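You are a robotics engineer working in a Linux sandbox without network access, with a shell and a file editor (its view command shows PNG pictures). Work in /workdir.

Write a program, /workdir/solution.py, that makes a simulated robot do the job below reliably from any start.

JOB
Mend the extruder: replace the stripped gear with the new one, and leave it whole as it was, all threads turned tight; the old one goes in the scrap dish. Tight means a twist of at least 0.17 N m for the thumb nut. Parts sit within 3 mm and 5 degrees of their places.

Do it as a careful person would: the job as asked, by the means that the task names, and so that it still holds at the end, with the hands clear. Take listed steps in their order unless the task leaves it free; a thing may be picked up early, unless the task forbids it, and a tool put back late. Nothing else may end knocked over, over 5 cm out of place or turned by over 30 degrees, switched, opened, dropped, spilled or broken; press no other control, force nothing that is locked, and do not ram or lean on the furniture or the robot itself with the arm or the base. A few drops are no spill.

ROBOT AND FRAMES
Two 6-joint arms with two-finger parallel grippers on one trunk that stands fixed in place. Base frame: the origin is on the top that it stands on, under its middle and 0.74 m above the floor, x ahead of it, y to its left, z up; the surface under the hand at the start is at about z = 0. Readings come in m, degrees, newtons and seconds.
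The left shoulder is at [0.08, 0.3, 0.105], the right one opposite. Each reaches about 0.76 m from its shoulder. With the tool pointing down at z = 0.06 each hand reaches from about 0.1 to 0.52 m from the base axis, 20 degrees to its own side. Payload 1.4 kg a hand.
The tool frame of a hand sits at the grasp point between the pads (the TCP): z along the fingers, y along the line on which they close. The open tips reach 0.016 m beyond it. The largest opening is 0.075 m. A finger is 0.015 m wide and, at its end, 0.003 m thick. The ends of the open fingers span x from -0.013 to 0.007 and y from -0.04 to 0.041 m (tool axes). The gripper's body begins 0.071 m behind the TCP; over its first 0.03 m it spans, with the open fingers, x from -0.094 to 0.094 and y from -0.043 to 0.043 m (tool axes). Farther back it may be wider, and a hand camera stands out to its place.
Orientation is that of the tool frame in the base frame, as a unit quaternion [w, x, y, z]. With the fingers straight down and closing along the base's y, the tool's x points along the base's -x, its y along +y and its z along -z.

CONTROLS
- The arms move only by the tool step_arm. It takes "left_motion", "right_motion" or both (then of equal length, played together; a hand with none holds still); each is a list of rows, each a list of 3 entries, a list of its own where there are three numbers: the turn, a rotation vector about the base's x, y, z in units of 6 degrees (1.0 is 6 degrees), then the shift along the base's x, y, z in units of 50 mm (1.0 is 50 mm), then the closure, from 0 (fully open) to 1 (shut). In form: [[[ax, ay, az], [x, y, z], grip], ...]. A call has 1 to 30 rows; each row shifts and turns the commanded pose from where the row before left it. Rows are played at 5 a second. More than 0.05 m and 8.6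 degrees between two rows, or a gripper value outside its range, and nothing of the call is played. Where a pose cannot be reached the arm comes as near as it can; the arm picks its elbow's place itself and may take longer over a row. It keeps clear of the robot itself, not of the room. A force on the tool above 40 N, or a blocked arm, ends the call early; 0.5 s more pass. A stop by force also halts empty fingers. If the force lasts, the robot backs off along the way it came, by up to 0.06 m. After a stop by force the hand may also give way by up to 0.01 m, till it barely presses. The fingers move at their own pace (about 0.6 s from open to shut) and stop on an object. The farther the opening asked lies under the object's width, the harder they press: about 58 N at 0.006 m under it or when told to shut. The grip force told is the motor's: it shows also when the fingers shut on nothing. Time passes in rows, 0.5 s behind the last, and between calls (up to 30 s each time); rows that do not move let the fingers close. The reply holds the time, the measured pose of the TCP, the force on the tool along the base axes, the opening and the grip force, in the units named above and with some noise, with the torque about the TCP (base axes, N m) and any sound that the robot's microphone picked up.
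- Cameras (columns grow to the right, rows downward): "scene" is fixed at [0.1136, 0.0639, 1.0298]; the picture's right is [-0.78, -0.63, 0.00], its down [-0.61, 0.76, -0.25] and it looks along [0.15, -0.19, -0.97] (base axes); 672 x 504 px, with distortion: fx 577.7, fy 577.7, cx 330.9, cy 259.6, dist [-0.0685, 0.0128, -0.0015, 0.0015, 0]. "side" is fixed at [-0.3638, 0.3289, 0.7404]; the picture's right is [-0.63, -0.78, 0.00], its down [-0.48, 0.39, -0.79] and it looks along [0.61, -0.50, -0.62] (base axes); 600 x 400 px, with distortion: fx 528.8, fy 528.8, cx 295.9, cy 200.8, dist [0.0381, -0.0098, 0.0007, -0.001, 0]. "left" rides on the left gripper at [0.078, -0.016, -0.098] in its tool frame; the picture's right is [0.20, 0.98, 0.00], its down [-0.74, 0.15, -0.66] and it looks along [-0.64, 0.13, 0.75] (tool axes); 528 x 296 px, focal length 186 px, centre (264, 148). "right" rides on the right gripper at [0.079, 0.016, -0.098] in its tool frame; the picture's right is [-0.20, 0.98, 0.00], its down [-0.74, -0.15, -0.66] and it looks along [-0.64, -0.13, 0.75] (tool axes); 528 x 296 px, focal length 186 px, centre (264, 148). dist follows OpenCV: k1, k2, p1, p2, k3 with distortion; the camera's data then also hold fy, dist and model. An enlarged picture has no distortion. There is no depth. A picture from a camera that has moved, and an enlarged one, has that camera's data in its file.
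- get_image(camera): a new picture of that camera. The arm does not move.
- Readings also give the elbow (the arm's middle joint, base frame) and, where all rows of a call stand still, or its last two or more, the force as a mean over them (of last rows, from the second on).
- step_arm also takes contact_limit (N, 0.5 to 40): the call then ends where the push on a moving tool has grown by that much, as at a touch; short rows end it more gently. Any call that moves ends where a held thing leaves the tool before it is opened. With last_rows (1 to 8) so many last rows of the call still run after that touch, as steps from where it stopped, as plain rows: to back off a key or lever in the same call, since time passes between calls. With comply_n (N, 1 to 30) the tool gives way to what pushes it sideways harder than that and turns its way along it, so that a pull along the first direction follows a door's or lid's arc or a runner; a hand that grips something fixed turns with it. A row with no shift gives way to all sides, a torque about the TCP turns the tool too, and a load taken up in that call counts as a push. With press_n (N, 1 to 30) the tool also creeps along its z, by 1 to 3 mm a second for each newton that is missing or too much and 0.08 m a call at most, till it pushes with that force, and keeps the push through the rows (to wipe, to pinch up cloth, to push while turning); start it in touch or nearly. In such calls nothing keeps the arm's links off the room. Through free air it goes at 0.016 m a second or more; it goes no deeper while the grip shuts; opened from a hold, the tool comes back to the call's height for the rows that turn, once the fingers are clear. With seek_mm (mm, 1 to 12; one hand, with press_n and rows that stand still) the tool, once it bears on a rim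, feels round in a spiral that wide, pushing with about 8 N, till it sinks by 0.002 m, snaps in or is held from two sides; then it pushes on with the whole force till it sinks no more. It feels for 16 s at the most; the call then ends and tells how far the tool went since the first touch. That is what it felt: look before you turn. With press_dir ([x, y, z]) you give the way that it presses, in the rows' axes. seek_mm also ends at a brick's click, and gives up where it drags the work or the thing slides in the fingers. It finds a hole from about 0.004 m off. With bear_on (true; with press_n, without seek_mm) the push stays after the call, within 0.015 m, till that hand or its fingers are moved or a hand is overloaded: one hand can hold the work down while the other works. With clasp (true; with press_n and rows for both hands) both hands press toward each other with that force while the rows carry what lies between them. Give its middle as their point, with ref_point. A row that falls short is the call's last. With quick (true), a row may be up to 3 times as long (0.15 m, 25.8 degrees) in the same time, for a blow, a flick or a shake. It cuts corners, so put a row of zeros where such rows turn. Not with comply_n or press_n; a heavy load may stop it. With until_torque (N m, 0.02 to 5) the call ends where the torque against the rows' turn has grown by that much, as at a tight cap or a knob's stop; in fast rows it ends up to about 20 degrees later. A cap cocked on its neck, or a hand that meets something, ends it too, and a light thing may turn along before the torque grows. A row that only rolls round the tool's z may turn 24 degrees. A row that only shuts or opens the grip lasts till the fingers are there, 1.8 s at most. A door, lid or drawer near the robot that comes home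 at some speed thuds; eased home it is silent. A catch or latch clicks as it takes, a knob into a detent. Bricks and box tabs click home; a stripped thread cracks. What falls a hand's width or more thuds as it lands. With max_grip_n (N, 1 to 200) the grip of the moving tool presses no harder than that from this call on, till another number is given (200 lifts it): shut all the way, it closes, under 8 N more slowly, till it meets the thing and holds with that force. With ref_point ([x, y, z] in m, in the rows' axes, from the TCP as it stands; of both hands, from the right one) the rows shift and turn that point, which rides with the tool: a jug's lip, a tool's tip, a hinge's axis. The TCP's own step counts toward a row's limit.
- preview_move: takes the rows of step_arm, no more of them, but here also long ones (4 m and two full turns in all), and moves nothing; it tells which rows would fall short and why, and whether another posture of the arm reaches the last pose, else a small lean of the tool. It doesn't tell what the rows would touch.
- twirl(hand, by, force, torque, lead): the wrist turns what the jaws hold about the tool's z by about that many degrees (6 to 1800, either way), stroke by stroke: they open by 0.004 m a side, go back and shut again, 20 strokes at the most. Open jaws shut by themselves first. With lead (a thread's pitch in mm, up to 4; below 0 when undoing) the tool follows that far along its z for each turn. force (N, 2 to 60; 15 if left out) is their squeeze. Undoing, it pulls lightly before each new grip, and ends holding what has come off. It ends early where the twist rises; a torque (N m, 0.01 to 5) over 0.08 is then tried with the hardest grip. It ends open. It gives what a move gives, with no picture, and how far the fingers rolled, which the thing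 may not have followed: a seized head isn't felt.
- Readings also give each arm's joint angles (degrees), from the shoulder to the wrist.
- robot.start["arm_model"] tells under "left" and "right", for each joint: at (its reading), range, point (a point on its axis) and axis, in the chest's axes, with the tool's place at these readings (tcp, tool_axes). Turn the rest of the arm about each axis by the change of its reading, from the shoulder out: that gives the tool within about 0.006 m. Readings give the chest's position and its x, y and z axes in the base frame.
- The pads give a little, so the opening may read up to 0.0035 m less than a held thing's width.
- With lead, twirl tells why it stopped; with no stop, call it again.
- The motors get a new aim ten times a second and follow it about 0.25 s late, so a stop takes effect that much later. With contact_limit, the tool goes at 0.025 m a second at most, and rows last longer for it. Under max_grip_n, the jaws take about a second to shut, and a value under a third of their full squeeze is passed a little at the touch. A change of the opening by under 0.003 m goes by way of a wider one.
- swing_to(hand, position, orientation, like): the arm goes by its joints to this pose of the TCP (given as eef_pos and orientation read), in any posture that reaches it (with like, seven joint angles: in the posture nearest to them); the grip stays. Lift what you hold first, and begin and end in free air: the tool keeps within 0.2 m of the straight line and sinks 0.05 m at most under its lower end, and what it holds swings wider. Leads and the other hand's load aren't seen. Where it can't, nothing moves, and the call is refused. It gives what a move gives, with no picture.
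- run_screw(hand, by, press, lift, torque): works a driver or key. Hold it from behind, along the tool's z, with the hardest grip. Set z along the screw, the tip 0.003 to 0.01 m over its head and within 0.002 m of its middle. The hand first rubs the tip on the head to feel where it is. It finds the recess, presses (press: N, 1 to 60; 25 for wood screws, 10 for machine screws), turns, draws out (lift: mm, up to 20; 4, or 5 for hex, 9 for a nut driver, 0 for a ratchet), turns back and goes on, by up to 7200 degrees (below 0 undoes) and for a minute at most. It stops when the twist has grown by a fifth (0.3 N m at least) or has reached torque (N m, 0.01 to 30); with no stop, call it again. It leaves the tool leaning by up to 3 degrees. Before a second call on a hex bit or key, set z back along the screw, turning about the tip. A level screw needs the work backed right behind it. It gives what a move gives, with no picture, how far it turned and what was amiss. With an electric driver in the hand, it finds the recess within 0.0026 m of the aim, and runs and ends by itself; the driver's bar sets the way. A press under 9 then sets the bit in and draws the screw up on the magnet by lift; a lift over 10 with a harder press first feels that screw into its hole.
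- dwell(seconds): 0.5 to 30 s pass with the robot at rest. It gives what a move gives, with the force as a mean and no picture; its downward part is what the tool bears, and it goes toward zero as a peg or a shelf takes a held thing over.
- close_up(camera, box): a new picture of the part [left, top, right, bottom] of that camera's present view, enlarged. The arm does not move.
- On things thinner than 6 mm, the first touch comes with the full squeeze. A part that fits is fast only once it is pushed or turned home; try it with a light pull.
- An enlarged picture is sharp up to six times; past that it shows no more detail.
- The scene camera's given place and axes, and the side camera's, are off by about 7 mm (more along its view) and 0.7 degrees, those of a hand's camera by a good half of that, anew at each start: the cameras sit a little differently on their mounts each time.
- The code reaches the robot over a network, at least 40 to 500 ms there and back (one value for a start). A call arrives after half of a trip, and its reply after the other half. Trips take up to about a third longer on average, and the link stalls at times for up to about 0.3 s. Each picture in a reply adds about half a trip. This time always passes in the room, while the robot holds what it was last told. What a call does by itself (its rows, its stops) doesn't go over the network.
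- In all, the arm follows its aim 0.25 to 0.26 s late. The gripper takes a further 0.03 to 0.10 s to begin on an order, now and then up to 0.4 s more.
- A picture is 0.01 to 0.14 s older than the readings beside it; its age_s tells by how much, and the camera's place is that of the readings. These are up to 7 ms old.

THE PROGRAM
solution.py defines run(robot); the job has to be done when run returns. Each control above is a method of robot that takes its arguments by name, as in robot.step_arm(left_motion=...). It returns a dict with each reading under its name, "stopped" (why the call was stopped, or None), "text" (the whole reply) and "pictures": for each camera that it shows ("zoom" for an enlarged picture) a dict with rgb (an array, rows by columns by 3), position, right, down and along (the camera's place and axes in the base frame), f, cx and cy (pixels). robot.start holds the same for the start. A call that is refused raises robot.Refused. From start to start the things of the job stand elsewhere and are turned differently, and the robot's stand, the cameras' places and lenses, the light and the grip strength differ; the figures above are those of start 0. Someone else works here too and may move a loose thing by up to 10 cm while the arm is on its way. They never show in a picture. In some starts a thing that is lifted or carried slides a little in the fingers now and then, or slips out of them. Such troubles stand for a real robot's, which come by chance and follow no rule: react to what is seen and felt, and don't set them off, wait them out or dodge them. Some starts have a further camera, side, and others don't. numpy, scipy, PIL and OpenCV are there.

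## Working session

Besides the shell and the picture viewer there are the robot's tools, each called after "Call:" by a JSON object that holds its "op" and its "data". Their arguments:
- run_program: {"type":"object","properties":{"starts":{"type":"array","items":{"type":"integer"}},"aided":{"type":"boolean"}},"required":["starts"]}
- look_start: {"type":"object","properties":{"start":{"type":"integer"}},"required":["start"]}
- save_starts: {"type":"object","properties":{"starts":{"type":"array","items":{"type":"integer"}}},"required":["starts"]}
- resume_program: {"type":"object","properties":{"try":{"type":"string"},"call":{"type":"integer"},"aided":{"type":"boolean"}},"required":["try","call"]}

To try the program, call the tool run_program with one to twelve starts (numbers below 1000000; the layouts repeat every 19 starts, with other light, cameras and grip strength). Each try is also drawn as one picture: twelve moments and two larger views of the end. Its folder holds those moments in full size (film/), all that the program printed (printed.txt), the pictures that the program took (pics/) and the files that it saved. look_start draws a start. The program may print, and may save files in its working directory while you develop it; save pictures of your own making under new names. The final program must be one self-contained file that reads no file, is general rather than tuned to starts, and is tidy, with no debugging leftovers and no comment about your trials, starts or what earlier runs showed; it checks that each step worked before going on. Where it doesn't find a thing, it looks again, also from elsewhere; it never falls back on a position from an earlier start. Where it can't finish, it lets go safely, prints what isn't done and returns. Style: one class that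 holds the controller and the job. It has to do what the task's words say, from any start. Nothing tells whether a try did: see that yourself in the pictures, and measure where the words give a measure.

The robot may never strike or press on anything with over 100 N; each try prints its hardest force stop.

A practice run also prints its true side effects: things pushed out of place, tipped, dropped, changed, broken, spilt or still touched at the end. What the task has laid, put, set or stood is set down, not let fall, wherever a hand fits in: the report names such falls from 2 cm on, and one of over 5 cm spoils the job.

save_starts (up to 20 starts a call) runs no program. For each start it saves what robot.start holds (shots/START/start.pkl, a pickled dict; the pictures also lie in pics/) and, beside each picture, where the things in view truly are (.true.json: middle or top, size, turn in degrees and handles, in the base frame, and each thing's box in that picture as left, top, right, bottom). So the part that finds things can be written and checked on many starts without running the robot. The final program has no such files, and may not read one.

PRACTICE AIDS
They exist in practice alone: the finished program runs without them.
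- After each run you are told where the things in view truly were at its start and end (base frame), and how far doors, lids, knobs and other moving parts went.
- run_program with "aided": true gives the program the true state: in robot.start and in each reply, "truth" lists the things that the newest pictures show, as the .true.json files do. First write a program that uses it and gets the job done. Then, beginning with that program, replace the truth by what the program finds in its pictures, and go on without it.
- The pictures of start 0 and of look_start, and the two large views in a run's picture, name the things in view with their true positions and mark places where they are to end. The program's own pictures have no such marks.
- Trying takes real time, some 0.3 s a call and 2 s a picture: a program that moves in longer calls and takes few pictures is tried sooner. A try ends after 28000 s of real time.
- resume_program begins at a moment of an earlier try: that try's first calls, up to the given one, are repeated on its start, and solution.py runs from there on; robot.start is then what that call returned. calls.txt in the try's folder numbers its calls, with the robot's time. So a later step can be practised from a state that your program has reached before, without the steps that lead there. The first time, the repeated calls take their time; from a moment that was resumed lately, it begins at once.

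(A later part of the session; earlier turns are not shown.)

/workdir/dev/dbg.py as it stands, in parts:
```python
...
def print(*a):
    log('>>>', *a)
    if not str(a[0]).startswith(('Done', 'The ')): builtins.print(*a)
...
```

Call:
{"op": "run_program", "data": {"starts": [600,601,602,603,604,605,606,607,608,609,610,611]}}

```text
start 600: the program ran to its end; ended at 1127 s after 694 calls; force stops 0; side effects: none; picture: runs/036_start600/film.png
truly, at the start (base frame, m): new gear middle [0.205, -0.206, 0.01], turned -119.0 degrees; extruder cover middle [0.235, 0.03, 0.087], turned -90.0 degrees; thumb nut middle [0.235, 0.086, 0.099], turned -90.0 degrees; thumb nut middle [0.235, -0.026, 0.099], turned -90.0 degrees; feed knob middle [0.235, 0.039, 0.103], turned -90.0 degrees; stripped gear middle [0.235, 0.015, 0.069], turned -90.0 degrees; scrap top [0.313, -0.094, 0.004], turned 70.0 degrees; scrap dish middle [0.313, -0.094, 0.013], turned 70.0 degrees; leaflet middle [0.528, 0.02, 0.133], turned -84.0 degrees; filament spool middle [0.615, -0.51, 0.033], turned 144.0 degrees; stock carton middle [0.615, 0.55, 0.055], turned -95.0 degrees
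truly, at the end (base frame, m): new gear middle [0.235, 0.015, 0.069], turned -78.0 degrees; extruder cover middle [0.234, 0.029, 0.087], turned -90.0 degrees; thumb nut middle [0.235, 0.086, 0.099], turned -82.0 degrees; thumb nut middle [0.235, -0.026, 0.099], turned -63.0 degrees; feed knob middle [0.235, 0.039, 0.103], turned -90.0 degrees; stripped gear middle [0.312, -0.096, 0.014], turned -140.0 degrees; scrap top [0.313, -0.094, 0.004], turned 71.0 degrees; scrap dish middle [0.313, -0.094, 0.013], turned 71.0 degrees; filament spool middle [0.615, -0.51, 0.033], turned 144.0 degrees; stock carton middle [0.615, 0.55, 0.055], turned -95.0 degrees; leaflet middle [0.528, 0.02, 0.133], turned -84.0 degrees
Done: find the things.
Done: take off the feed knob.
Done: take off the first thumb nut.
Done: take off the second thumb nut.
Done: take off the cover.
Done: put the stripped gear in the scrap dish.
Done: put on the new gear.
Trouble: the cover is not where it was.
Done: put on the cover.
The first thumb nut is tight, at 0.42 N m on the wrist.
Done: put on the first thumb nut.
The second thumb nut is tight, at 0.41 N m on the wrist.
Done: put on the second thumb nut.
Done: put on the feed knob.
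Done: draw the hands clear.

start 601: the program ran to its end; ended at 956 s after 586 calls; force stops 0; side effects: none; picture: runs/036_start601/film.png
truly, at the start (base frame, m): new gear middle [0.251, -0.07, 0.01], turned 38.0 degrees; extruder cover middle [0.235, 0.13, 0.087], turned -90.0 degrees; thumb nut middle [0.235, 0.186, 0.099], turned -90.0 degrees; thumb nut middle [0.235, 0.074, 0.099], turned -90.0 degrees; feed knob middle [0.235, 0.139, 0.103], turned -90.0 degrees; stripped gear middle [0.235, 0.115, 0.069], turned -90.0 degrees; scrap top [0.139, -0.069, 0.004], turned 66.0 degrees; leaflet middle [0.528, 0.133, 0.133], turned -107.0 degrees; filament spool middle [0.615, -0.41, 0.033], turned 144.0 degrees; scrap dish middle [0.139, -0.069, 0.013], turned 66.0 degrees; stock carton middle [0.615, 0.65, 0.055], turned -95.0 degrees
truly, at the end (base frame, m): new gear middle [0.235, 0.115, 0.069], turned 9.0 degrees; extruder cover middle [0.235, 0.13, 0.087], turned -90.0 degrees; thumb nut middle [0.235, 0.186, 0.099], turned -79.0 degrees; thumb nut middle [0.235, 0.074, 0.099], turned -73.0 degrees; feed knob middle [0.235, 0.139, 0.103], turned -88.0 degrees; stripped gear middle [0.14, -0.069, 0.014], turned -113.0 degrees; scrap top [0.139, -0.069, 0.004], turned 66.0 degrees; scrap dish middle [0.139, -0.069, 0.013], turned 66.0 degrees; leaflet middle [0.528, 0.133, 0.133], turned -107.0 degrees; filament spool middle [0.615, -0.41, 0.033], turned 144.0 degrees
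Done: find the things.
Done: take off the feed knob.
Done: take off the first thumb nut.
Done: take off the second thumb nut.
Done: take off the cover.
Done: put the stripped gear in the scrap dish.
Done: put on the new gear.
Done: put on the cover.
The first thumb nut is tight, at 0.43 N m on the wrist.
Done: put on the first thumb nut.
The second thumb nut is tight, at 0.46 N m on the wrist.
Done: put on the second thumb nut.
Done: put on the feed knob.
Done: draw the hands clear.

start 602: the program ran to its end; ended at 1094 s after 618 calls; force stops 0; side effects: none; picture: runs/036_start602/film.png
truly, at the start (base frame, m): new gear middle [0.351, 0.094, 0.01], turned -64.0 degrees; extruder cover middle [0.235, 0.03, 0.087], turned -90.0 degrees; thumb nut middle [0.235, 0.086, 0.099], turned -90.0 degrees; thumb nut middle [0.235, -0.026, 0.099], turned -90.0 degrees; feed knob middle [0.235, 0.039, 0.103], turned -90.0 degrees; stripped gear middle [0.235, 0.015, 0.069], turned -90.0 degrees; scrap top [0.164, -0.103, 0.004], turned -123.0 degrees; leaflet middle [0.549, -0.098, 0.133], turned -103.0 degrees; filament spool middle [0.615, -0.51, 0.033], turned 144.0 degrees; scrap dish middle [0.164, -0.103, 0.013], turned -123.0 degrees; stock carton middle [0.615, 0.55, 0.055], turned -95.0 degrees
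truly, at the end (base frame, m): new gear middle [0.235, 0.015, 0.069], turned -113.0 degrees; extruder cover middle [0.235, 0.031, 0.087], turned -90.0 degrees; thumb nut middle [0.235, 0.086, 0.099], turned -78.0 degrees; thumb nut middle [0.235, -0.026, 0.099], turned 28.0 degrees; feed knob middle [0.235, 0.039, 0.103], turned -90.0 degrees; stripped gear middle [0.17, -0.102, 0.014], turned -33.0 degrees; scrap top [0.164, -0.103, 0.004], turned -123.0 degrees; scrap dish middle [0.164, -0.103, 0.013], turned -123.0 degrees; leaflet middle [0.549, -0.098, 0.133], turned -103.0 degrees; stock carton middle [0.615, 0.55, 0.055], turned -95.0 degrees; filament spool middle [0.615, -0.51, 0.033], turned 144.0 degrees
Done: find the things.
Done: take off the feed knob.
Done: take off the first thumb nut.
Done: take off the second thumb nut.
Done: take off the cover.
Done: put the stripped gear in the scrap dish.
Done: put on the new gear.
Done: put on the cover.
The first thumb nut is tight, at 0.47 N m on the wrist.
Done: put on the first thumb nut.
The second thumb nut is tight, at 0.44 N m on the wrist.
Done: put on the second thumb nut.
Done: put on the feed knob.
Done: draw the hands clear.

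start 603: the program ran to its end; ended at 1054 s after 609 calls; force stops 0; side effects: none; picture: runs/036_start603/film.png
truly, at the start (base frame, m): new gear middle [0.242, -0.016, 0.01], turned 174.0 degrees; extruder cover middle [0.235, 0.13, 0.087], turned -90.0 degrees; thumb nut middle [0.235, 0.186, 0.099], turned -90.0 degrees; thumb nut middle [0.235, 0.074, 0.099], turned -90.0 degrees; feed knob middle [0.235, 0.139, 0.103], turned -90.0 degrees; stripped gear middle [0.235, 0.115, 0.069], turned -90.0 degrees; scrap top [0.245, -0.17, 0.004], turned -90.0 degrees; leaflet middle [0.463, 0.202, 0.133], turned -97.0 degrees; scrap dish middle [0.245, -0.17, 0.013], turned -90.0 degrees; filament spool middle [0.615, -0.41, 0.033], turned 144.0 degrees
truly, at the end (base frame, m): new gear middle [0.235, 0.115, 0.069], turned 132.0 degrees; extruder cover middle [0.236, 0.131, 0.087], turned -90.0 degrees; thumb nut middle [0.235, 0.186, 0.099], turned -70.0 degrees; thumb nut middle [0.235, 0.074, 0.099], turned 96.0 degrees; feed knob middle [0.235, 0.139, 0.103], turned -89.0 degrees; stripped gear middle [0.247, -0.153, 0.014], turned -10.0 degrees; scrap top [0.245, -0.17, 0.004], turned -90.0 degrees; scrap dish middle [0.245, -0.17, 0.013], turned -90.0 degrees; leaflet middle [0.463, 0.202, 0.133], turned -97.0 degrees; filament spool middle [0.615, -0.41, 0.033], turned 144.0 degrees
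Done: find the things.
Done: take off the feed knob.
Done: take off the first thumb nut.
Done: take off the second thumb nut.
Done: take off the cover.
Done: put the stripped gear in the scrap dish.
Done: put on the new gear.
Done: put on the cover.
The first thumb nut is tight, at 0.42 N m on the wrist.
Done: put on the first thumb nut.
The second thumb nut is tight, at 0.45 N m on the wrist.
Done: put on the second thumb nut.
Done: put on the feed knob.
Done: draw the hands clear.

start 604: the program ran to its end; ended at 1085 s after 647 calls; force stops 0; side effects: none; picture: runs/036_start604/film.png
truly, at the start (base frame, m): new gear middle [0.145, 0.122, 0.01], turned 130.0 degrees; extruder cover middle [0.235, 0.03, 0.087], turned -90.0 degrees; thumb nut middle [0.235, 0.086, 0.099], turned -90.0 degrees; thumb nut middle [0.235, -0.026, 0.099], turned -90.0 degrees; feed knob middle [0.235, 0.039, 0.103], turned -90.0 degrees; stripped gear middle [0.235, 0.015, 0.069], turned -90.0 degrees; scrap top [0.131, -0.1, 0.004], turned -87.0 degrees; leaflet middle [0.463, 0.063, 0.133], turned -75.0 degrees; filament spool middle [0.615, -0.51, 0.033], turned 144.0 degrees; scrap dish middle [0.131, -0.1, 0.013], turned -87.0 degrees; stock carton middle [0.615, 0.55, 0.055], turned -95.0 degrees
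truly, at the end (base frame, m): new gear middle [0.235, 0.015, 0.069], turned 164.0 degrees; extruder cover middle [0.234, 0.03, 0.087], turned -90.0 degrees; thumb nut middle [0.235, 0.086, 0.099], turned -77.0 degrees; thumb nut middle [0.235, -0.026, 0.099], turned -75.0 degrees; feed knob middle [0.235, 0.039, 0.103], turned -91.0 degrees; stripped gear middle [0.134, -0.101, 0.014], turned -8.0 degrees; scrap top [0.131, -0.1, 0.004], turned -87.0 degrees; scrap dish middle [0.131, -0.1, 0.013], turned -87.0 degrees; leaflet middle [0.463, 0.063, 0.133], turned -75.0 degrees; filament spool middle [0.615, -0.51, 0.033], turned 144.0 degrees; stock carton middle [0.615, 0.55, 0.055], turned -95.0 degrees
Done: find the things.
Done: take off the feed knob.
Done: take off the first thumb nut.
Done: take off the second thumb nut.
Done: take off the cover.
Done: put the stripped gear in the scrap dish.
Done: put on the new gear.
Trouble: the cover slipped out of the fingers.
Done: put on the cover.
The first thumb nut is tight, at 0.44 N m on the wrist.
Done: put on the first thumb nut.
The second thumb nut is tight, at 0.49 N m on the wrist.
Done: put on the second thumb nut.
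Done: put on the feed knob.
Done: draw the hands clear.

start 605: the program ran to its end; ended at 1327 s after 724 calls; force stops 0; side effects: none; picture: runs/036_start605/film.png
truly, at the start (base frame, m): new gear middle [0.314, 0.117, 0.01], turned 17.0 degrees; extruder cover middle [0.185, 0.13, 0.087], turned -90.0 degrees; thumb nut middle [0.185, 0.186, 0.099], turned -90.0 degrees; thumb nut middle [0.185, 0.074, 0.099], turned -90.0 degrees; feed knob middle [0.185, 0.139, 0.103], turned -90.0 degrees; scrap top [0.102, 0.087, 0.004], turned -92.0 degrees; filament spool middle [0.565, -0.41, 0.033], turned 144.0 degrees; leaflet middle [0.503, 0.137, 0.133], turned -74.0 degrees; scrap dish middle [0.102, 0.087, 0.013], turned -92.0 degrees; stock carton middle [0.565, 0.65, 0.055], turned -95.0 degrees
truly, at the end (base frame, m): new gear middle [0.185, 0.115, 0.069], turned -35.0 degrees; extruder cover middle [0.185, 0.13, 0.087], turned -91.0 degrees; thumb nut middle [0.185, 0.186, 0.099], turned 127.0 degrees; thumb nut middle [0.185, 0.074, 0.099], turned -85.0 degrees; feed knob middle [0.185, 0.139, 0.103], turned -91.0 degrees; stripped gear middle [0.104, 0.069, 0.014], turned -62.0 degrees; scrap top [0.102, 0.087, 0.004], turned -92.0 degrees; filament spool middle [0.565, -0.41, 0.033], turned 144.0 degrees; leaflet middle [0.503, 0.137, 0.133], turned -74.0 degrees; scrap dish middle [0.102, 0.087, 0.013], turned -92.0 degrees; stock carton middle [0.565, 0.65, 0.055], turned -95.0 degrees
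Done: find the things.
Done: take off the feed knob.
Done: take off the first thumb nut.
Done: take off the second thumb nut.
Done: take off the cover.
Done: put the stripped gear in the scrap dish.
Done: put on the new gear.
Done: put on the cover.
The first thumb nut is tight, at 0.41 N m on the wrist.
Done: put on the first thumb nut.
The second thumb nut is tight, at 0.44 N m on the wrist.
Done: put on the second thumb nut.
Done: put on the feed knob.
Done: draw the hands clear.

start 606: the program ran to its end; ended at 1018 s after 579 calls; force stops 0; side effects: none; picture: runs/036_start606/film.png
truly, at the start (base frame, m): new gear middle [0.26, 0.038, 0.01], turned -15.0 degrees; extruder cover middle [0.329, 0.209, 0.087], turned -135.0 degrees; thumb nut middle [0.368, 0.248, 0.099], turned -135.0 degrees; thumb nut middle [0.289, 0.169, 0.099], turned -135.0 degrees; feed knob middle [0.335, 0.215, 0.103], turned -135.0 degrees; stripped gear middle [0.318, 0.198, 0.069], turned -135.0 degrees; scrap top [0.103, 0.093, 0.004], turned -38.0 degrees; filament spool middle [0.216, -0.442, 0.033], turned 99.0 degrees; leaflet middle [0.56, -0.031, 0.133], turned -147.0 degrees; scrap dish middle [0.103, 0.093, 0.013], turned -38.0 degrees
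truly, at the end (base frame, m): new gear middle [0.318, 0.198, 0.069], turned 98.0 degrees; extruder cover middle [0.329, 0.209, 0.087], turned -135.0 degrees; thumb nut middle [0.368, 0.248, 0.099], turned -156.0 degrees; thumb nut middle [0.289, 0.169, 0.099], turned -118.0 degrees; feed knob middle [0.335, 0.215, 0.103], turned -135.0 degrees; stripped gear middle [0.107, 0.095, 0.014], turned 132.0 degrees; scrap top [0.102, 0.093, 0.004], turned -39.0 degrees; filament spool middle [0.216, -0.442, 0.033], turned 99.0 degrees; scrap dish middle [0.102, 0.093, 0.013], turned -39.0 degrees; leaflet middle [0.56, -0.031, 0.133], turned -147.0 degrees
Done: find the things.
Done: take off the feed knob.
Done: take off the first thumb nut.
Done: take off the second thumb nut.
Done: take off the cover.
Done: put the stripped gear in the scrap dish.
Trouble: the new gear is not where it was.
Done: put on the new gear.
Done: put on the cover.
The first thumb nut is tight, at 0.51 N m on the wrist.
Done: put on the first thumb nut.
The second thumb nut is tight, at 0.43 N m on the wrist.
Done: put on the second thumb nut.
Done: put on the feed knob.
Done: draw the hands clear.

start 607: the program ran to its end; ended at 1337 s after 669 calls; force stops 0; side effects: none; picture: runs/036_start607/film.png
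truly, at the start (base frame, m): new gear middle [0.238, -0.049, 0.01], turned 103.0 degrees; extruder cover middle [0.185, 0.08, 0.087], turned -90.0 degrees; thumb nut middle [0.185, 0.136, 0.099], turned -90.0 degrees; thumb nut middle [0.185, 0.024, 0.099], turned -90.0 degrees; feed knob middle [0.185, 0.089, 0.103], turned -90.0 degrees; scrap top [0.195, -0.22, 0.004], turned -90.0 degrees; scrap dish middle [0.195, -0.22, 0.013], turned -90.0 degrees; filament spool middle [0.565, -0.46, 0.033], turned 144.0 degrees; leaflet middle [0.46, 0.037, 0.133], turned -81.0 degrees; stock carton middle [0.565, 0.6, 0.055], turned -95.0 degrees
truly, at the end (base frame, m): new gear middle [0.185, 0.065, 0.069], turned 101.0 degrees; extruder cover middle [0.185, 0.08, 0.087], turned -90.0 degrees; thumb nut middle [0.185, 0.136, 0.099], turned -80.0 degrees; thumb nut middle [0.185, 0.024, 0.099], turned -80.0 degrees; feed knob middle [0.185, 0.089, 0.103], turned -90.0 degrees; stripped gear middle [0.198, -0.219, 0.014], turned 0.0 degrees; scrap top [0.195, -0.22, 0.004], turned -90.0 degrees; scrap dish middle [0.195, -0.22, 0.013], turned -90.0 degrees; filament spool middle [0.565, -0.46, 0.033], turned 144.0 degrees; leaflet middle [0.46, 0.037, 0.133], turned -81.0 degrees; stock carton middle [0.565, 0.6, 0.055], turned -95.0 degrees
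Done: find the things.
Done: take off the feed knob.
Done: take off the first thumb nut.
Done: take off the second thumb nut.
Done: take off the cover.
Done: put the stripped gear in the scrap dish.
Done: put on the new gear.
Done: put on the cover.
The first thumb nut is tight, at 0.44 N m on the wrist.
Done: put on the first thumb nut.
Trouble: the second thumb nut slipped out of the fingers.
Trouble: the left hand was stopped in row 1 (left hand): the held thing left the tool; the commanded pose is now the measured one.
The second thumb nut is tight, at 0.45 N m on the wrist.
Done: put on the second thumb nut.
Trouble: the feed knob is not where it was.
Done: put on the feed knob.
Done: draw the hands clear.

start 608: the program ran to its end; ended at 1147 s after 613 calls; force stops 0; side effects: none; picture: runs/036_start608/film.png
truly, at the start (base frame, m): new gear middle [0.113, -0.08, 0.01], turned -165.0 degrees; extruder cover middle [0.235, 0.03, 0.087], turned -90.0 degrees; thumb nut middle [0.235, 0.086, 0.099], turned -90.0 degrees; thumb nut middle [0.235, -0.026, 0.099], turned -90.0 degrees; feed knob middle [0.235, 0.039, 0.103], turned -90.0 degrees; stripped gear middle [0.235, 0.015, 0.069], turned -90.0 degrees; scrap top [0.222, -0.133, 0.004], turned -176.0 degrees; scrap dish middle [0.222, -0.133, 0.013], turned -176.0 degrees; leaflet middle [0.531, -0.01, 0.133], turned -72.0 degrees; filament spool middle [0.615, -0.51, 0.033], turned 144.0 degrees; stock carton middle [0.615, 0.55, 0.055], turned -95.0 degrees
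truly, at the end (base frame, m): new gear middle [0.235, 0.015, 0.069], turned -174.0 degrees; extruder cover middle [0.235, 0.031, 0.087], turned -90.0 degrees; thumb nut middle [0.235, 0.086, 0.099], turned -131.0 degrees; thumb nut middle [0.235, -0.026, 0.099], turned -169.0 degrees; feed knob middle [0.235, 0.039, 0.103], turned -90.0 degrees; stripped gear middle [0.224, -0.131, 0.014], turned 3.0 degrees; scrap top [0.222, -0.133, 0.004], turned -176.0 degrees; scrap dish middle [0.222, -0.133, 0.013], turned -176.0 degrees; filament spool middle [0.615, -0.51, 0.033], turned 144.0 degrees; stock carton middle [0.615, 0.55, 0.055], turned -95.0 degrees; leaflet middle [0.531, -0.01, 0.133], turned -72.0 degrees
Done: find the things.
Done: take off the feed knob.
Done: take off the first thumb nut.
Done: take off the second thumb nut.
Done: take off the cover.
Done: put the stripped gear in the scrap dish.
Done: put on the new gear.
Done: put on the cover.
The first thumb nut is tight, at 0.45 N m on the wrist.
Done: put on the first thumb nut.
The second thumb nut is tight, at 0.43 N m on the wrist.
Done: put on the second thumb nut.
Done: put on the feed knob.
Done: draw the hands clear.

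start 609: the program ran to its end; ended at 1209 s after 620 calls; force stops 0; side effects: none; picture: runs/036_start609/film.png
truly, at the start (base frame, m): new gear middle [0.307, 0.005, 0.01], turned 115.0 degrees; extruder cover middle [0.235, 0.13, 0.087], turned -90.0 degrees; thumb nut middle [0.235, 0.186, 0.099], turned -90.0 degrees; thumb nut middle [0.235, 0.074, 0.099], turned -90.0 degrees; feed knob middle [0.235, 0.139, 0.103], turned -90.0 degrees; stripped gear middle [0.235, 0.115, 0.069], turned -90.0 degrees; scrap top [0.245, -0.17, 0.004], turned -90.0 degrees; scrap dish middle [0.245, -0.17, 0.013], turned -90.0 degrees; filament spool middle [0.615, -0.41, 0.033], turned 144.0 degrees; leaflet middle [0.553, 0.16, 0.133], turned -72.0 degrees
truly, at the end (base frame, m): new gear middle [0.235, 0.115, 0.069], turned 85.0 degrees; extruder cover middle [0.235, 0.131, 0.087], turned -90.0 degrees; thumb nut middle [0.235, 0.186, 0.099], turned -80.0 degrees; thumb nut middle [0.235, 0.074, 0.099], turned -97.0 degrees; feed knob middle [0.235, 0.139, 0.103], turned -89.0 degrees; stripped gear middle [0.247, -0.149, 0.014], turned -29.0 degrees; scrap top [0.245, -0.17, 0.004], turned -90.0 degrees; scrap dish middle [0.245, -0.17, 0.013], turned -90.0 degrees; leaflet middle [0.553, 0.16, 0.133], turned -72.0 degrees; filament spool middle [0.615, -0.41, 0.033], turned 144.0 degrees
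Done: find the things.
Done: take off the feed knob.
Done: take off the first thumb nut.
Done: take off the second thumb nut.
Done: take off the cover.
Done: put the stripped gear in the scrap dish.
Trouble: the new gear is not where it was.
Done: put on the new gear.
Done: put on the cover.
The first thumb nut is tight, at 0.52 N m on the wrist.
Done: put on the first thumb nut.
The second thumb nut is tight, at 0.42 N m on the wrist.
Done: put on the second thumb nut.
Done: put on the feed knob.
Done: draw the hands clear.

start 610: the program ran to its end; ended at 1105 s after 637 calls; force stops 0; side effects: none; picture: runs/036_start610/film.png
truly, at the start (base frame, m): new gear middle [0.117, -0.02, 0.01], turned 33.0 degrees; extruder cover middle [0.235, 0.13, 0.087], turned -90.0 degrees; thumb nut middle [0.235, 0.186, 0.099], turned -90.0 degrees; thumb nut middle [0.235, 0.074, 0.099], turned -90.0 degrees; feed knob middle [0.235, 0.139, 0.103], turned -90.0 degrees; stripped gear middle [0.235, 0.115, 0.069], turned -90.0 degrees; scrap top [0.245, -0.17, 0.004], turned -90.0 degrees; leaflet middle [0.423, 0.226, 0.133], turned -105.0 degrees; scrap dish middle [0.245, -0.17, 0.013], turned -90.0 degrees; filament spool middle [0.615, -0.41, 0.033], turned 144.0 degrees
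truly, at the end (base frame, m): new gear middle [0.235, 0.115, 0.069], turned 11.0 degrees; extruder cover middle [0.235, 0.131, 0.087], turned -90.0 degrees; thumb nut middle [0.235, 0.186, 0.099], turned -75.0 degrees; thumb nut middle [0.235, 0.074, 0.099], turned -79.0 degrees; feed knob middle [0.235, 0.139, 0.103], turned -89.0 degrees; stripped gear middle [0.247, -0.172, 0.014], turned -101.0 degrees; scrap top [0.245, -0.17, 0.004], turned -90.0 degrees; leaflet middle [0.423, 0.226, 0.133], turned -105.0 degrees; scrap dish middle [0.245, -0.17, 0.013], turned -90.0 degrees; filament spool middle [0.615, -0.41, 0.033], turned 144.0 degrees
Done: find the things.
Done: take off the feed knob.
Done: take off the first thumb nut.
Done: take off the second thumb nut.
Done: take off the cover.
Done: put the stripped gear in the scrap dish.
Done: put on the new gear.
Done: put on the cover.
The first thumb nut is tight, at 0.45 N m on the wrist.
Done: put on the first thumb nut.
The second thumb nut is tight, at 0.41 N m on the wrist.
Done: put on the second thumb nut.
Done: put on the feed knob.
Done: draw the hands clear.

start 611: the program ran to its end; ended at 1064 s after 617 calls; force stops 0; side effects: none; picture: runs/036_start611/film.png
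truly, at the start (base frame, m): new gear middle [0.199, -0.111, 0.01], turned 117.0 degrees; extruder cover middle [0.235, 0.03, 0.087], turned -90.0 degrees; thumb nut middle [0.235, 0.086, 0.099], turned -90.0 degrees; thumb nut middle [0.235, -0.026, 0.099], turned -90.0 degrees; feed knob middle [0.235, 0.039, 0.103], turned -90.0 degrees; stripped gear middle [0.235, 0.015, 0.069], turned -90.0 degrees; scrap top [0.245, -0.27, 0.004], turned -90.0 degrees; leaflet middle [0.427, 0.148, 0.133], turned -90.0 degrees; scrap dish middle [0.245, -0.27, 0.013], turned -90.0 degrees; filament spool middle [0.615, -0.51, 0.033], turned 144.0 degrees; stock carton middle [0.615, 0.55, 0.055], turned -95.0 degrees
truly, at the end (base frame, m): new gear middle [0.235, 0.015, 0.069], turned 67.0 degrees; extruder cover middle [0.235, 0.029, 0.087], turned -90.0 degrees; thumb nut middle [0.235, 0.086, 0.099], turned 56.0 degrees; thumb nut middle [0.235, -0.026, 0.099], turned 110.0 degrees; feed knob middle [0.235, 0.039, 0.103], turned -90.0 degrees; stripped gear middle [0.251, -0.268, 0.014], turned -130.0 degrees; scrap top [0.245, -0.27, 0.004], turned -90.0 degrees; scrap dish middle [0.245, -0.27, 0.013], turned -90.0 degrees; leaflet middle [0.427, 0.148, 0.133], turned -90.0 degrees; filament spool middle [0.615, -0.51, 0.033], turned 144.0 degrees; stock carton middle [0.615, 0.55, 0.055], turned -95.0 degrees
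Done: find the things.
Done: take off the feed knob.
Done: take off the first thumb nut.
Done: take off the second thumb nut.
Done: take off the cover.
Done: put the stripped gear in the scrap dish.
Done: put on the new gear.
Done: put on the cover.
The first thumb nut is tight, at 0.43 N m on the wrist.
Done: put on the first thumb nut.
The second thumb nut is tight, at 0.41 N m on the wrist.
Done: put on the second thumb nut.
Done: put on the feed knob.
Done: draw the hands clear.
```

```bash
cd /workdir; cmp solution.py dev/final_036.py && echo same; wc -l solution.py; python3 -c "import ast;ast.parse(open('solution.py').read());print('parses')"; ls runs | tail -15; ls runs/036_start607 runs/036_start604
```

```text
same
1954 solution.py
parses
035_start545
035_start546
035_start547
036_start600
036_start601
036_start602
036_start603
036_start604
036_start605
036_start606
036_start607
036_start608
036_start609
036_start610
036_start611
runs/036_start604:
calls.txt
film
film.png
pics
printed.txt
solution.py

runs/036_start607:
calls.txt
film
film.png
pics
printed.txt
solution.py
```

View /workdir/runs/036_start607/film.png

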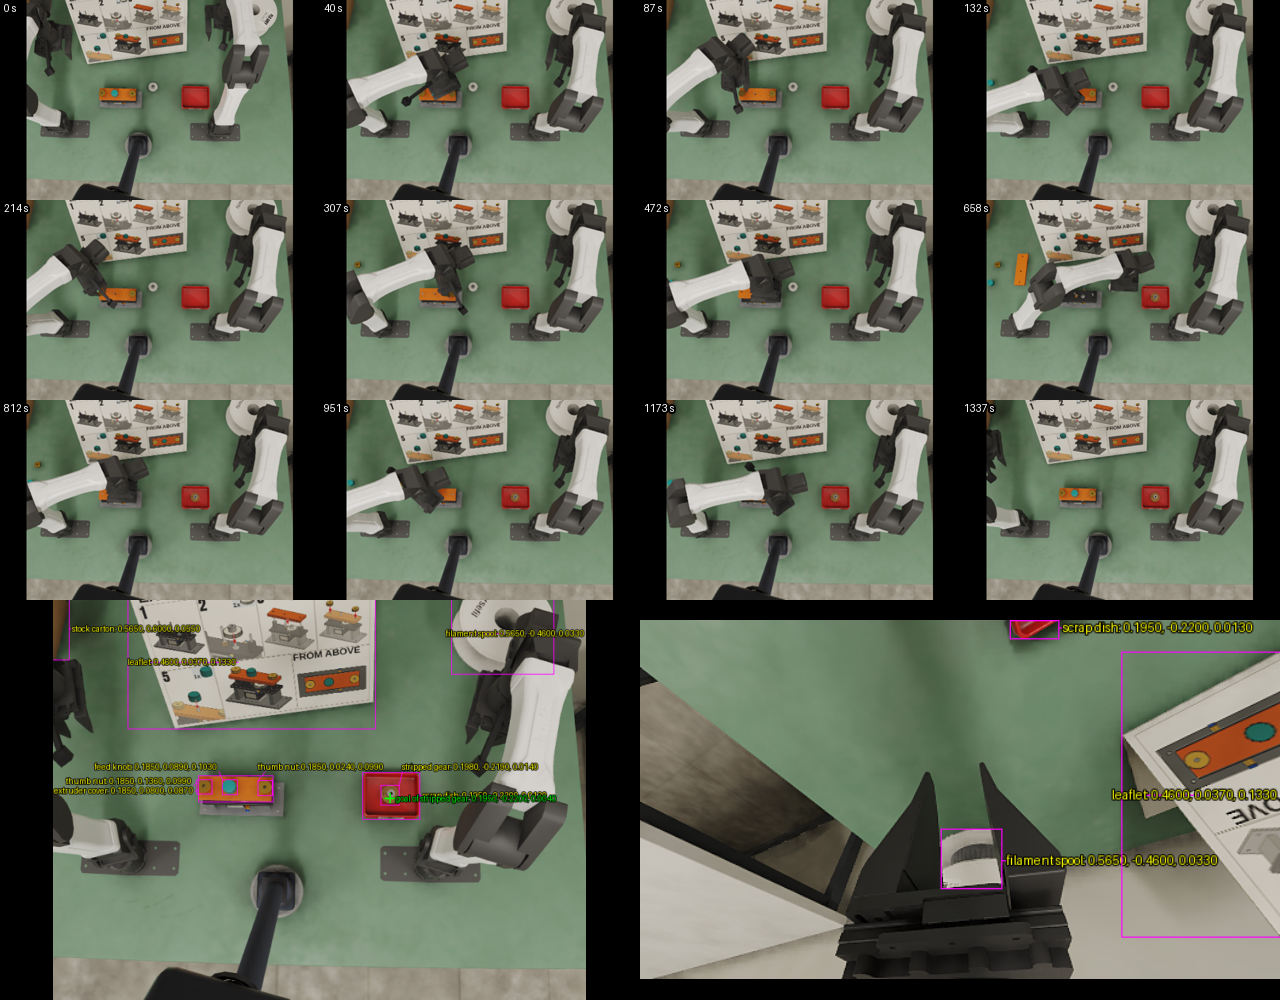

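View /workdir/runs/036_start604/film.png

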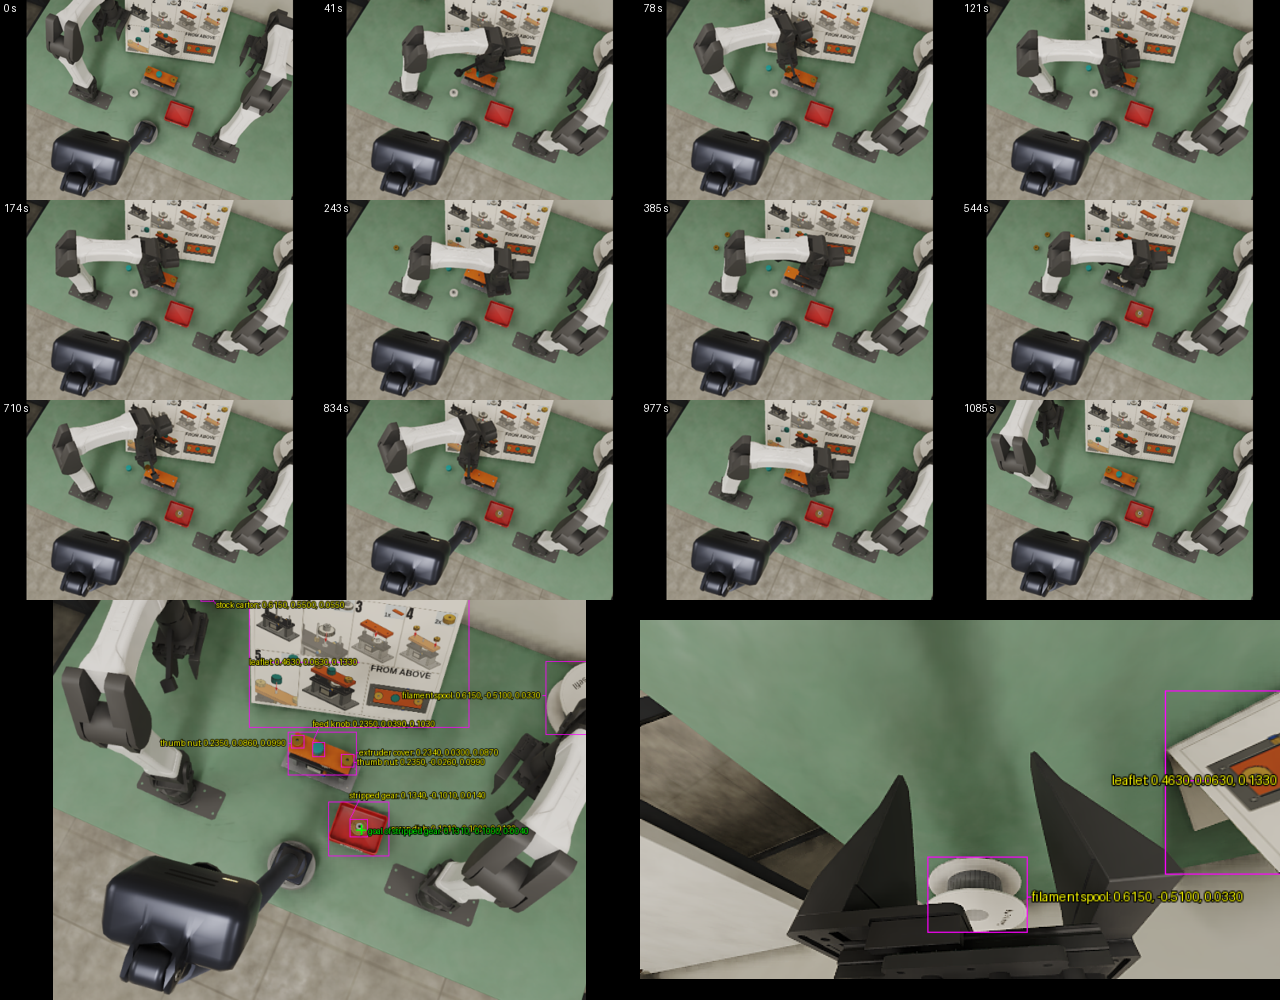

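```bash
cd /workdir; for s in 600 601 602 603 604 605 606 607 608 609 610 611; do echo "== $s"; cmp -s runs/036_start$s/solution.py solution.py && echo "(same program)"; cat runs/036_start$s/printed.txt | cut -c1-220; done
```

```text
== 600
(same program)
Done: find the things.
Done: take off the feed knob.
Done: take off the first thumb nut.
Done: take off the second thumb nut.
Done: take off the cover.
Done: put the stripped gear in the scrap dish.
Done: put on the new gear.
Trouble: the cover is not where it was.
Done: put on the cover.
The first thumb nut is tight, at 0.42 N m on the wrist.
Done: put on the first thumb nut.
The second thumb nut is tight, at 0.41 N m on the wrist.
Done: put on the second thumb nut.
Done: put on the feed knob.
Done: draw the hands clear.
== 601
(same program)
Done: find the things.
Done: take off the feed knob.
Done: take off the first thumb nut.
Done: take off the second thumb nut.
Done: take off the cover.
Done: put the stripped gear in the scrap dish.
Done: put on the new gear.
Done: put on the cover.
The first thumb nut is tight, at 0.43 N m on the wrist.
Done: put on the first thumb nut.
The second thumb nut is tight, at 0.46 N m on the wrist.
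Done: put on the second thumb nut.
Done: put on the feed knob.
Done: draw the hands clear.
== 602
(same program)
Done: find the things.
Done: take off the feed knob.
Done: take off the first thumb nut.
Done: take off the second thumb nut.
Done: take off the cover.
Done: put the stripped gear in the scrap dish.
Done: put on the new gear.
Done: put on the cover.
The first thumb nut is tight, at 0.47 N m on the wrist.
Done: put on the first thumb nut.
The second thumb nut is tight, at 0.44 N m on the wrist.
Done: put on the second thumb nut.
Done: put on the feed knob.
Done: draw the hands clear.
== 603
(same program)
Done: find the things.
Done: take off the feed knob.
Done: take off the first thumb nut.
Done: take off the second thumb nut.
Done: take off the cover.
Done: put the stripped gear in the scrap dish.
Done: put on the new gear.
Done: put on the cover.
The first thumb nut is tight, at 0.42 N m on the wrist.
Done: put on the first thumb nut.
The second thumb nut is tight, at 0.45 N m on the wrist.
Done: put on the second thumb nut.
Done: put on the feed knob.
Done: draw the hands clear.
== 604
(same program)
Done: find the things.
Done: take off the feed knob.
Done: take off the first thumb nut.
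Done: take off the second thumb nut.
Done: take off the cover.
Done: put the stripped gear in the scrap dish.
Done: put on the new gear.
Trouble: the cover slipped out of the fingers.
Done: put on the cover.
The first thumb nut is tight, at 0.44 N m on the wrist.
Done: put on the first thumb nut.
The second thumb nut is tight, at 0.49 N m on the wrist.
Done: put on the second thumb nut.
Done: put on the feed knob.
Done: draw the hands clear.
== 605
(same program)
Done: find the things.
Done: take off the feed knob.
Done: take off the first thumb nut.
Done: take off the second thumb nut.
Done: take off the cover.
Done: put the stripped gear in the scrap dish.
Done: put on the new gear.
Done: put on the cover.
The first thumb nut is tight, at 0.41 N m on the wrist.
Done: put on the first thumb nut.
The second thumb nut is tight, at 0.44 N m on the wrist.
Done: put on the second thumb nut.
Done: put on the feed knob.
Done: draw the hands clear.
== 606
(same program)
Done: find the things.
Done: take off the feed knob.
Done: take off the first thumb nut.
Done: take off the second thumb nut.
Done: take off the cover.
Done: put the stripped gear in the scrap dish.
Trouble: the new gear is not where it was.
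Done: put on the new gear.
Done: put on the cover.
The first thumb nut is tight, at 0.51 N m on the wrist.
Done: put on the first thumb nut.
The second thumb nut is tight, at 0.43 N m on the wrist.
Done: put on the second thumb nut.
Done: put on the feed knob.
Done: draw the hands clear.
== 607
(same program)
Done: find the things.
Done: take off the feed knob.
Done: take off the first thumb nut.
Done: take off the second thumb nut.
Done: take off the cover.
Done: put the stripped gear in the scrap dish.
Done: put on the new gear.
Done: put on the cover.
The first thumb nut is tight, at 0.44 N m on the wrist.
Done: put on the first thumb nut.
Trouble: the second thumb nut slipped out of the fingers.
Trouble: the left hand was stopped in row 1 (left hand): the held thing left the tool; the commanded pose is now the measured one.
The second thumb nut is tight, at 0.45 N m on the wrist.
Done: put on the second thumb nut.
Trouble: the feed knob is not where it was.
Done: put on the feed knob.
Done: draw the hands clear.
== 608
(same program)
Done: find the things.
Done: take off the feed knob.
Done: take off the first thumb nut.
Done: take off the second thumb nut.
Done: take off the cover.
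Done: put the stripped gear in the scrap dish.
Done: put on the new gear.
Done: put on the cover.
The first thumb nut is tight, at 0.45 N m on the wrist.
Done: put on the first thumb nut.
The second thumb nut is tight, at 0.43 N m on the wrist.
Done: put on the second thumb nut.
Done: put on the feed knob.
Done: draw the hands clear.
== 609
(same program)
Done: find the things.
Done: take off the feed knob.
Done: take off the first thumb nut.
Done: take off the second thumb nut.
Done: take off the cover.
Done: put the stripped gear in the scrap dish.
Trouble: the new gear is not where it was.
Done: put on the new gear.
Done: put on the cover.
The first thumb nut is tight, at 0.52 N m on the wrist.
Done: put on the first thumb nut.
The second thumb nut is tight, at 0.42 N m on the wrist.
Done: put on the second thumb nut.
Done: put on the feed knob.
Done: draw the hands clear.
== 610
(same program)
Done: find the things.
Done: take off the feed knob.
Done: take off the first thumb nut.
Done: take off the second thumb nut.
Done: take off the cover.
Done: put the stripped gear in the scrap dish.
Done: put on the new gear.
Done: put on the cover.
The first thumb nut is tight, at 0.45 N m on the wrist.
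Done: put on the first thumb nut.
The second thumb nut is tight, at 0.41 N m on the wrist.
Done: put on the second thumb nut.
Done: put on the feed knob.
Done: draw the hands clear.
== 611
(same program)
Done: find the things.
Done: take off the feed knob.
Done: take off the first thumb nut.
Done: take off the second thumb nut.
Done: take off the cover.
Done: put the stripped gear in the scrap dish.
Done: put on the new gear.
Done: put on the cover.
The first thumb nut is tight, at 0.43 N m on the wrist.
Done: put on the first thumb nut.
The second thumb nut is tight, at 0.41 N m on the wrist.
Done: put on the second thumb nut.
Done: put on the feed knob.
Done: draw the hands clear.
```

```bash
cd /workdir; wc -l runs/036_start607/calls.txt; grep -n -i -E "left the tool|stopped|thud" runs/036_start607/calls.txt | cut -c1-260 | tail -20; echo ...; tail -5 runs/036_start607/calls.txt | cut -c1-260; echo; grep -n "slipped out\|was stopped\|Trouble" solution.py
```

```text
669 runs/036_start607/calls.txt
...
665 1330.4 s step_arm
666 1330.8 s close_up
667 1331.8 s close_up
668 1336.5 s step_arm
669 1336.8 s close_up

106:class Trouble(Exception):
110:class Blocked(Trouble):
111:    """A move was stopped."""
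114:class Unseen(Trouble):
572:                    raise Trouble(f"the {part.name} slipped out of the fingers")
613:            raise Trouble(f"the {arm.name} hand does not reach {goal[:3, 3].round(3)}")
638:                raise Trouble(f"the {arm.name} hand has met something")
643:            raise Trouble(f"the {arm.name} hand does not get to {goal[:3, 3].round(3)}")
905:            raise Trouble(f"the {part.name} is not where it was")
916:                raise Trouble("the cover lies the other way round")
935:            raise Trouble(f"the {part.name} is not made out where it fell")
1177:        raise Trouble(f"the {thing.name} is nowhere to be seen")
1224:            raise Trouble(f"the {arm.name} hand does not get over {tool[:3, 3].round(3)}")
1233:            raise Trouble(f"the {arm.name} hand does not reach {goal[:3, 3].round(3)}")
1272:            raise Trouble(f"no clear way leads the {arm.name} hand to {goal[:3, 3].round(3)}")
1278:        except Trouble:
1374:        raise Trouble(f"no hand gets at the {part.name}")
1415:        raise Trouble(f"there is no free place for the {part.name}")
1433:        raise Trouble(f"no hand gets at the fallen {part.name}")
1458:            raise Trouble(f"there is no room to turn the {nut.name}")
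1480:            raise Trouble(f"the {arm.name} camera does not make out its fingertips")
1502:            raise Trouble(f"the {arm.name} camera makes out the extruder from nowhere")
1529:            raise Trouble(f"the fingers did not shut on the {part.name}")
1559:            raise Trouble(f"the {part.name} meets nothing to stand on")
1604:                raise Trouble(f"no hand gets to the place for the {part.name}")
1615:        raise Trouble(f"the {part.name} cannot be gripped well")
1642:            raise Trouble(f"the fingers do not hold the {nut.name}")
1650:            raise Trouble(f"the {nut.name} does not sit straight on its stud")
1667:        raise Trouble(f"the {nut.name} does not come off")
1678:        raise Trouble(f"the {nut.name} does not get tight")
1693:                raise Trouble(f"the {nut.name} jams before it is down")
1764:        raise Trouble(f"the {part.name} does not go onto its pin")
1780:            raise Trouble("the extruder is nowhere to be seen")
1800:                raise Trouble(f"the hand does not get at the {part.name}")
1806:                raise Trouble(f"the {part.name} holds fast")
1837:            raise Trouble(f"the {part.name} is not in the dish")
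1851:        raise Trouble("the dish is not where it was")
1869:            raise Trouble(f"the {part.name} is not gripped well")
1881:            raise Trouble(f"the {part.name} is not down on its seat")
1914:            except (Trouble, self.robot.Refused) as trouble:
1915:                print(f"Trouble: {trouble}.")
1917:        raise Trouble(failure)
1921:        troubles = Trouble, self.robot.Refused
1946:            except Trouble:
```

```bash
cd /workdir; grep -n -i "tight" solution.py | head -30
```

```text
82:# wrist's friction over the 0.17 N m that make it tight.
83:TIGHT, TIGHT_ENOUGH = 0.40, 0.29
1670:        """Run a nut down its thread and turn it tight, beginning with the fingers round it."""
1676:                if self.tighten(arm, nut, high, low):
1678:        raise Trouble(f"the {nut.name} does not get tight")
1680:    def tighten(self, arm, nut, high, low):
1681:        """Turn a nut in small steps, reading the twist. Returns whether it has got tight."""
1694:            slipping = len(twists) > 5 and min(twists[-5:]) > TIGHT_ENOUGH
1695:            if twists[-1] > TIGHT or slipping:
1696:                print(f"The {nut.name} is tight, at {twists[-1]:.2f} N m on the wrist.")
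1854:        """Put a part on its seat; a nut is turned tight."""
```

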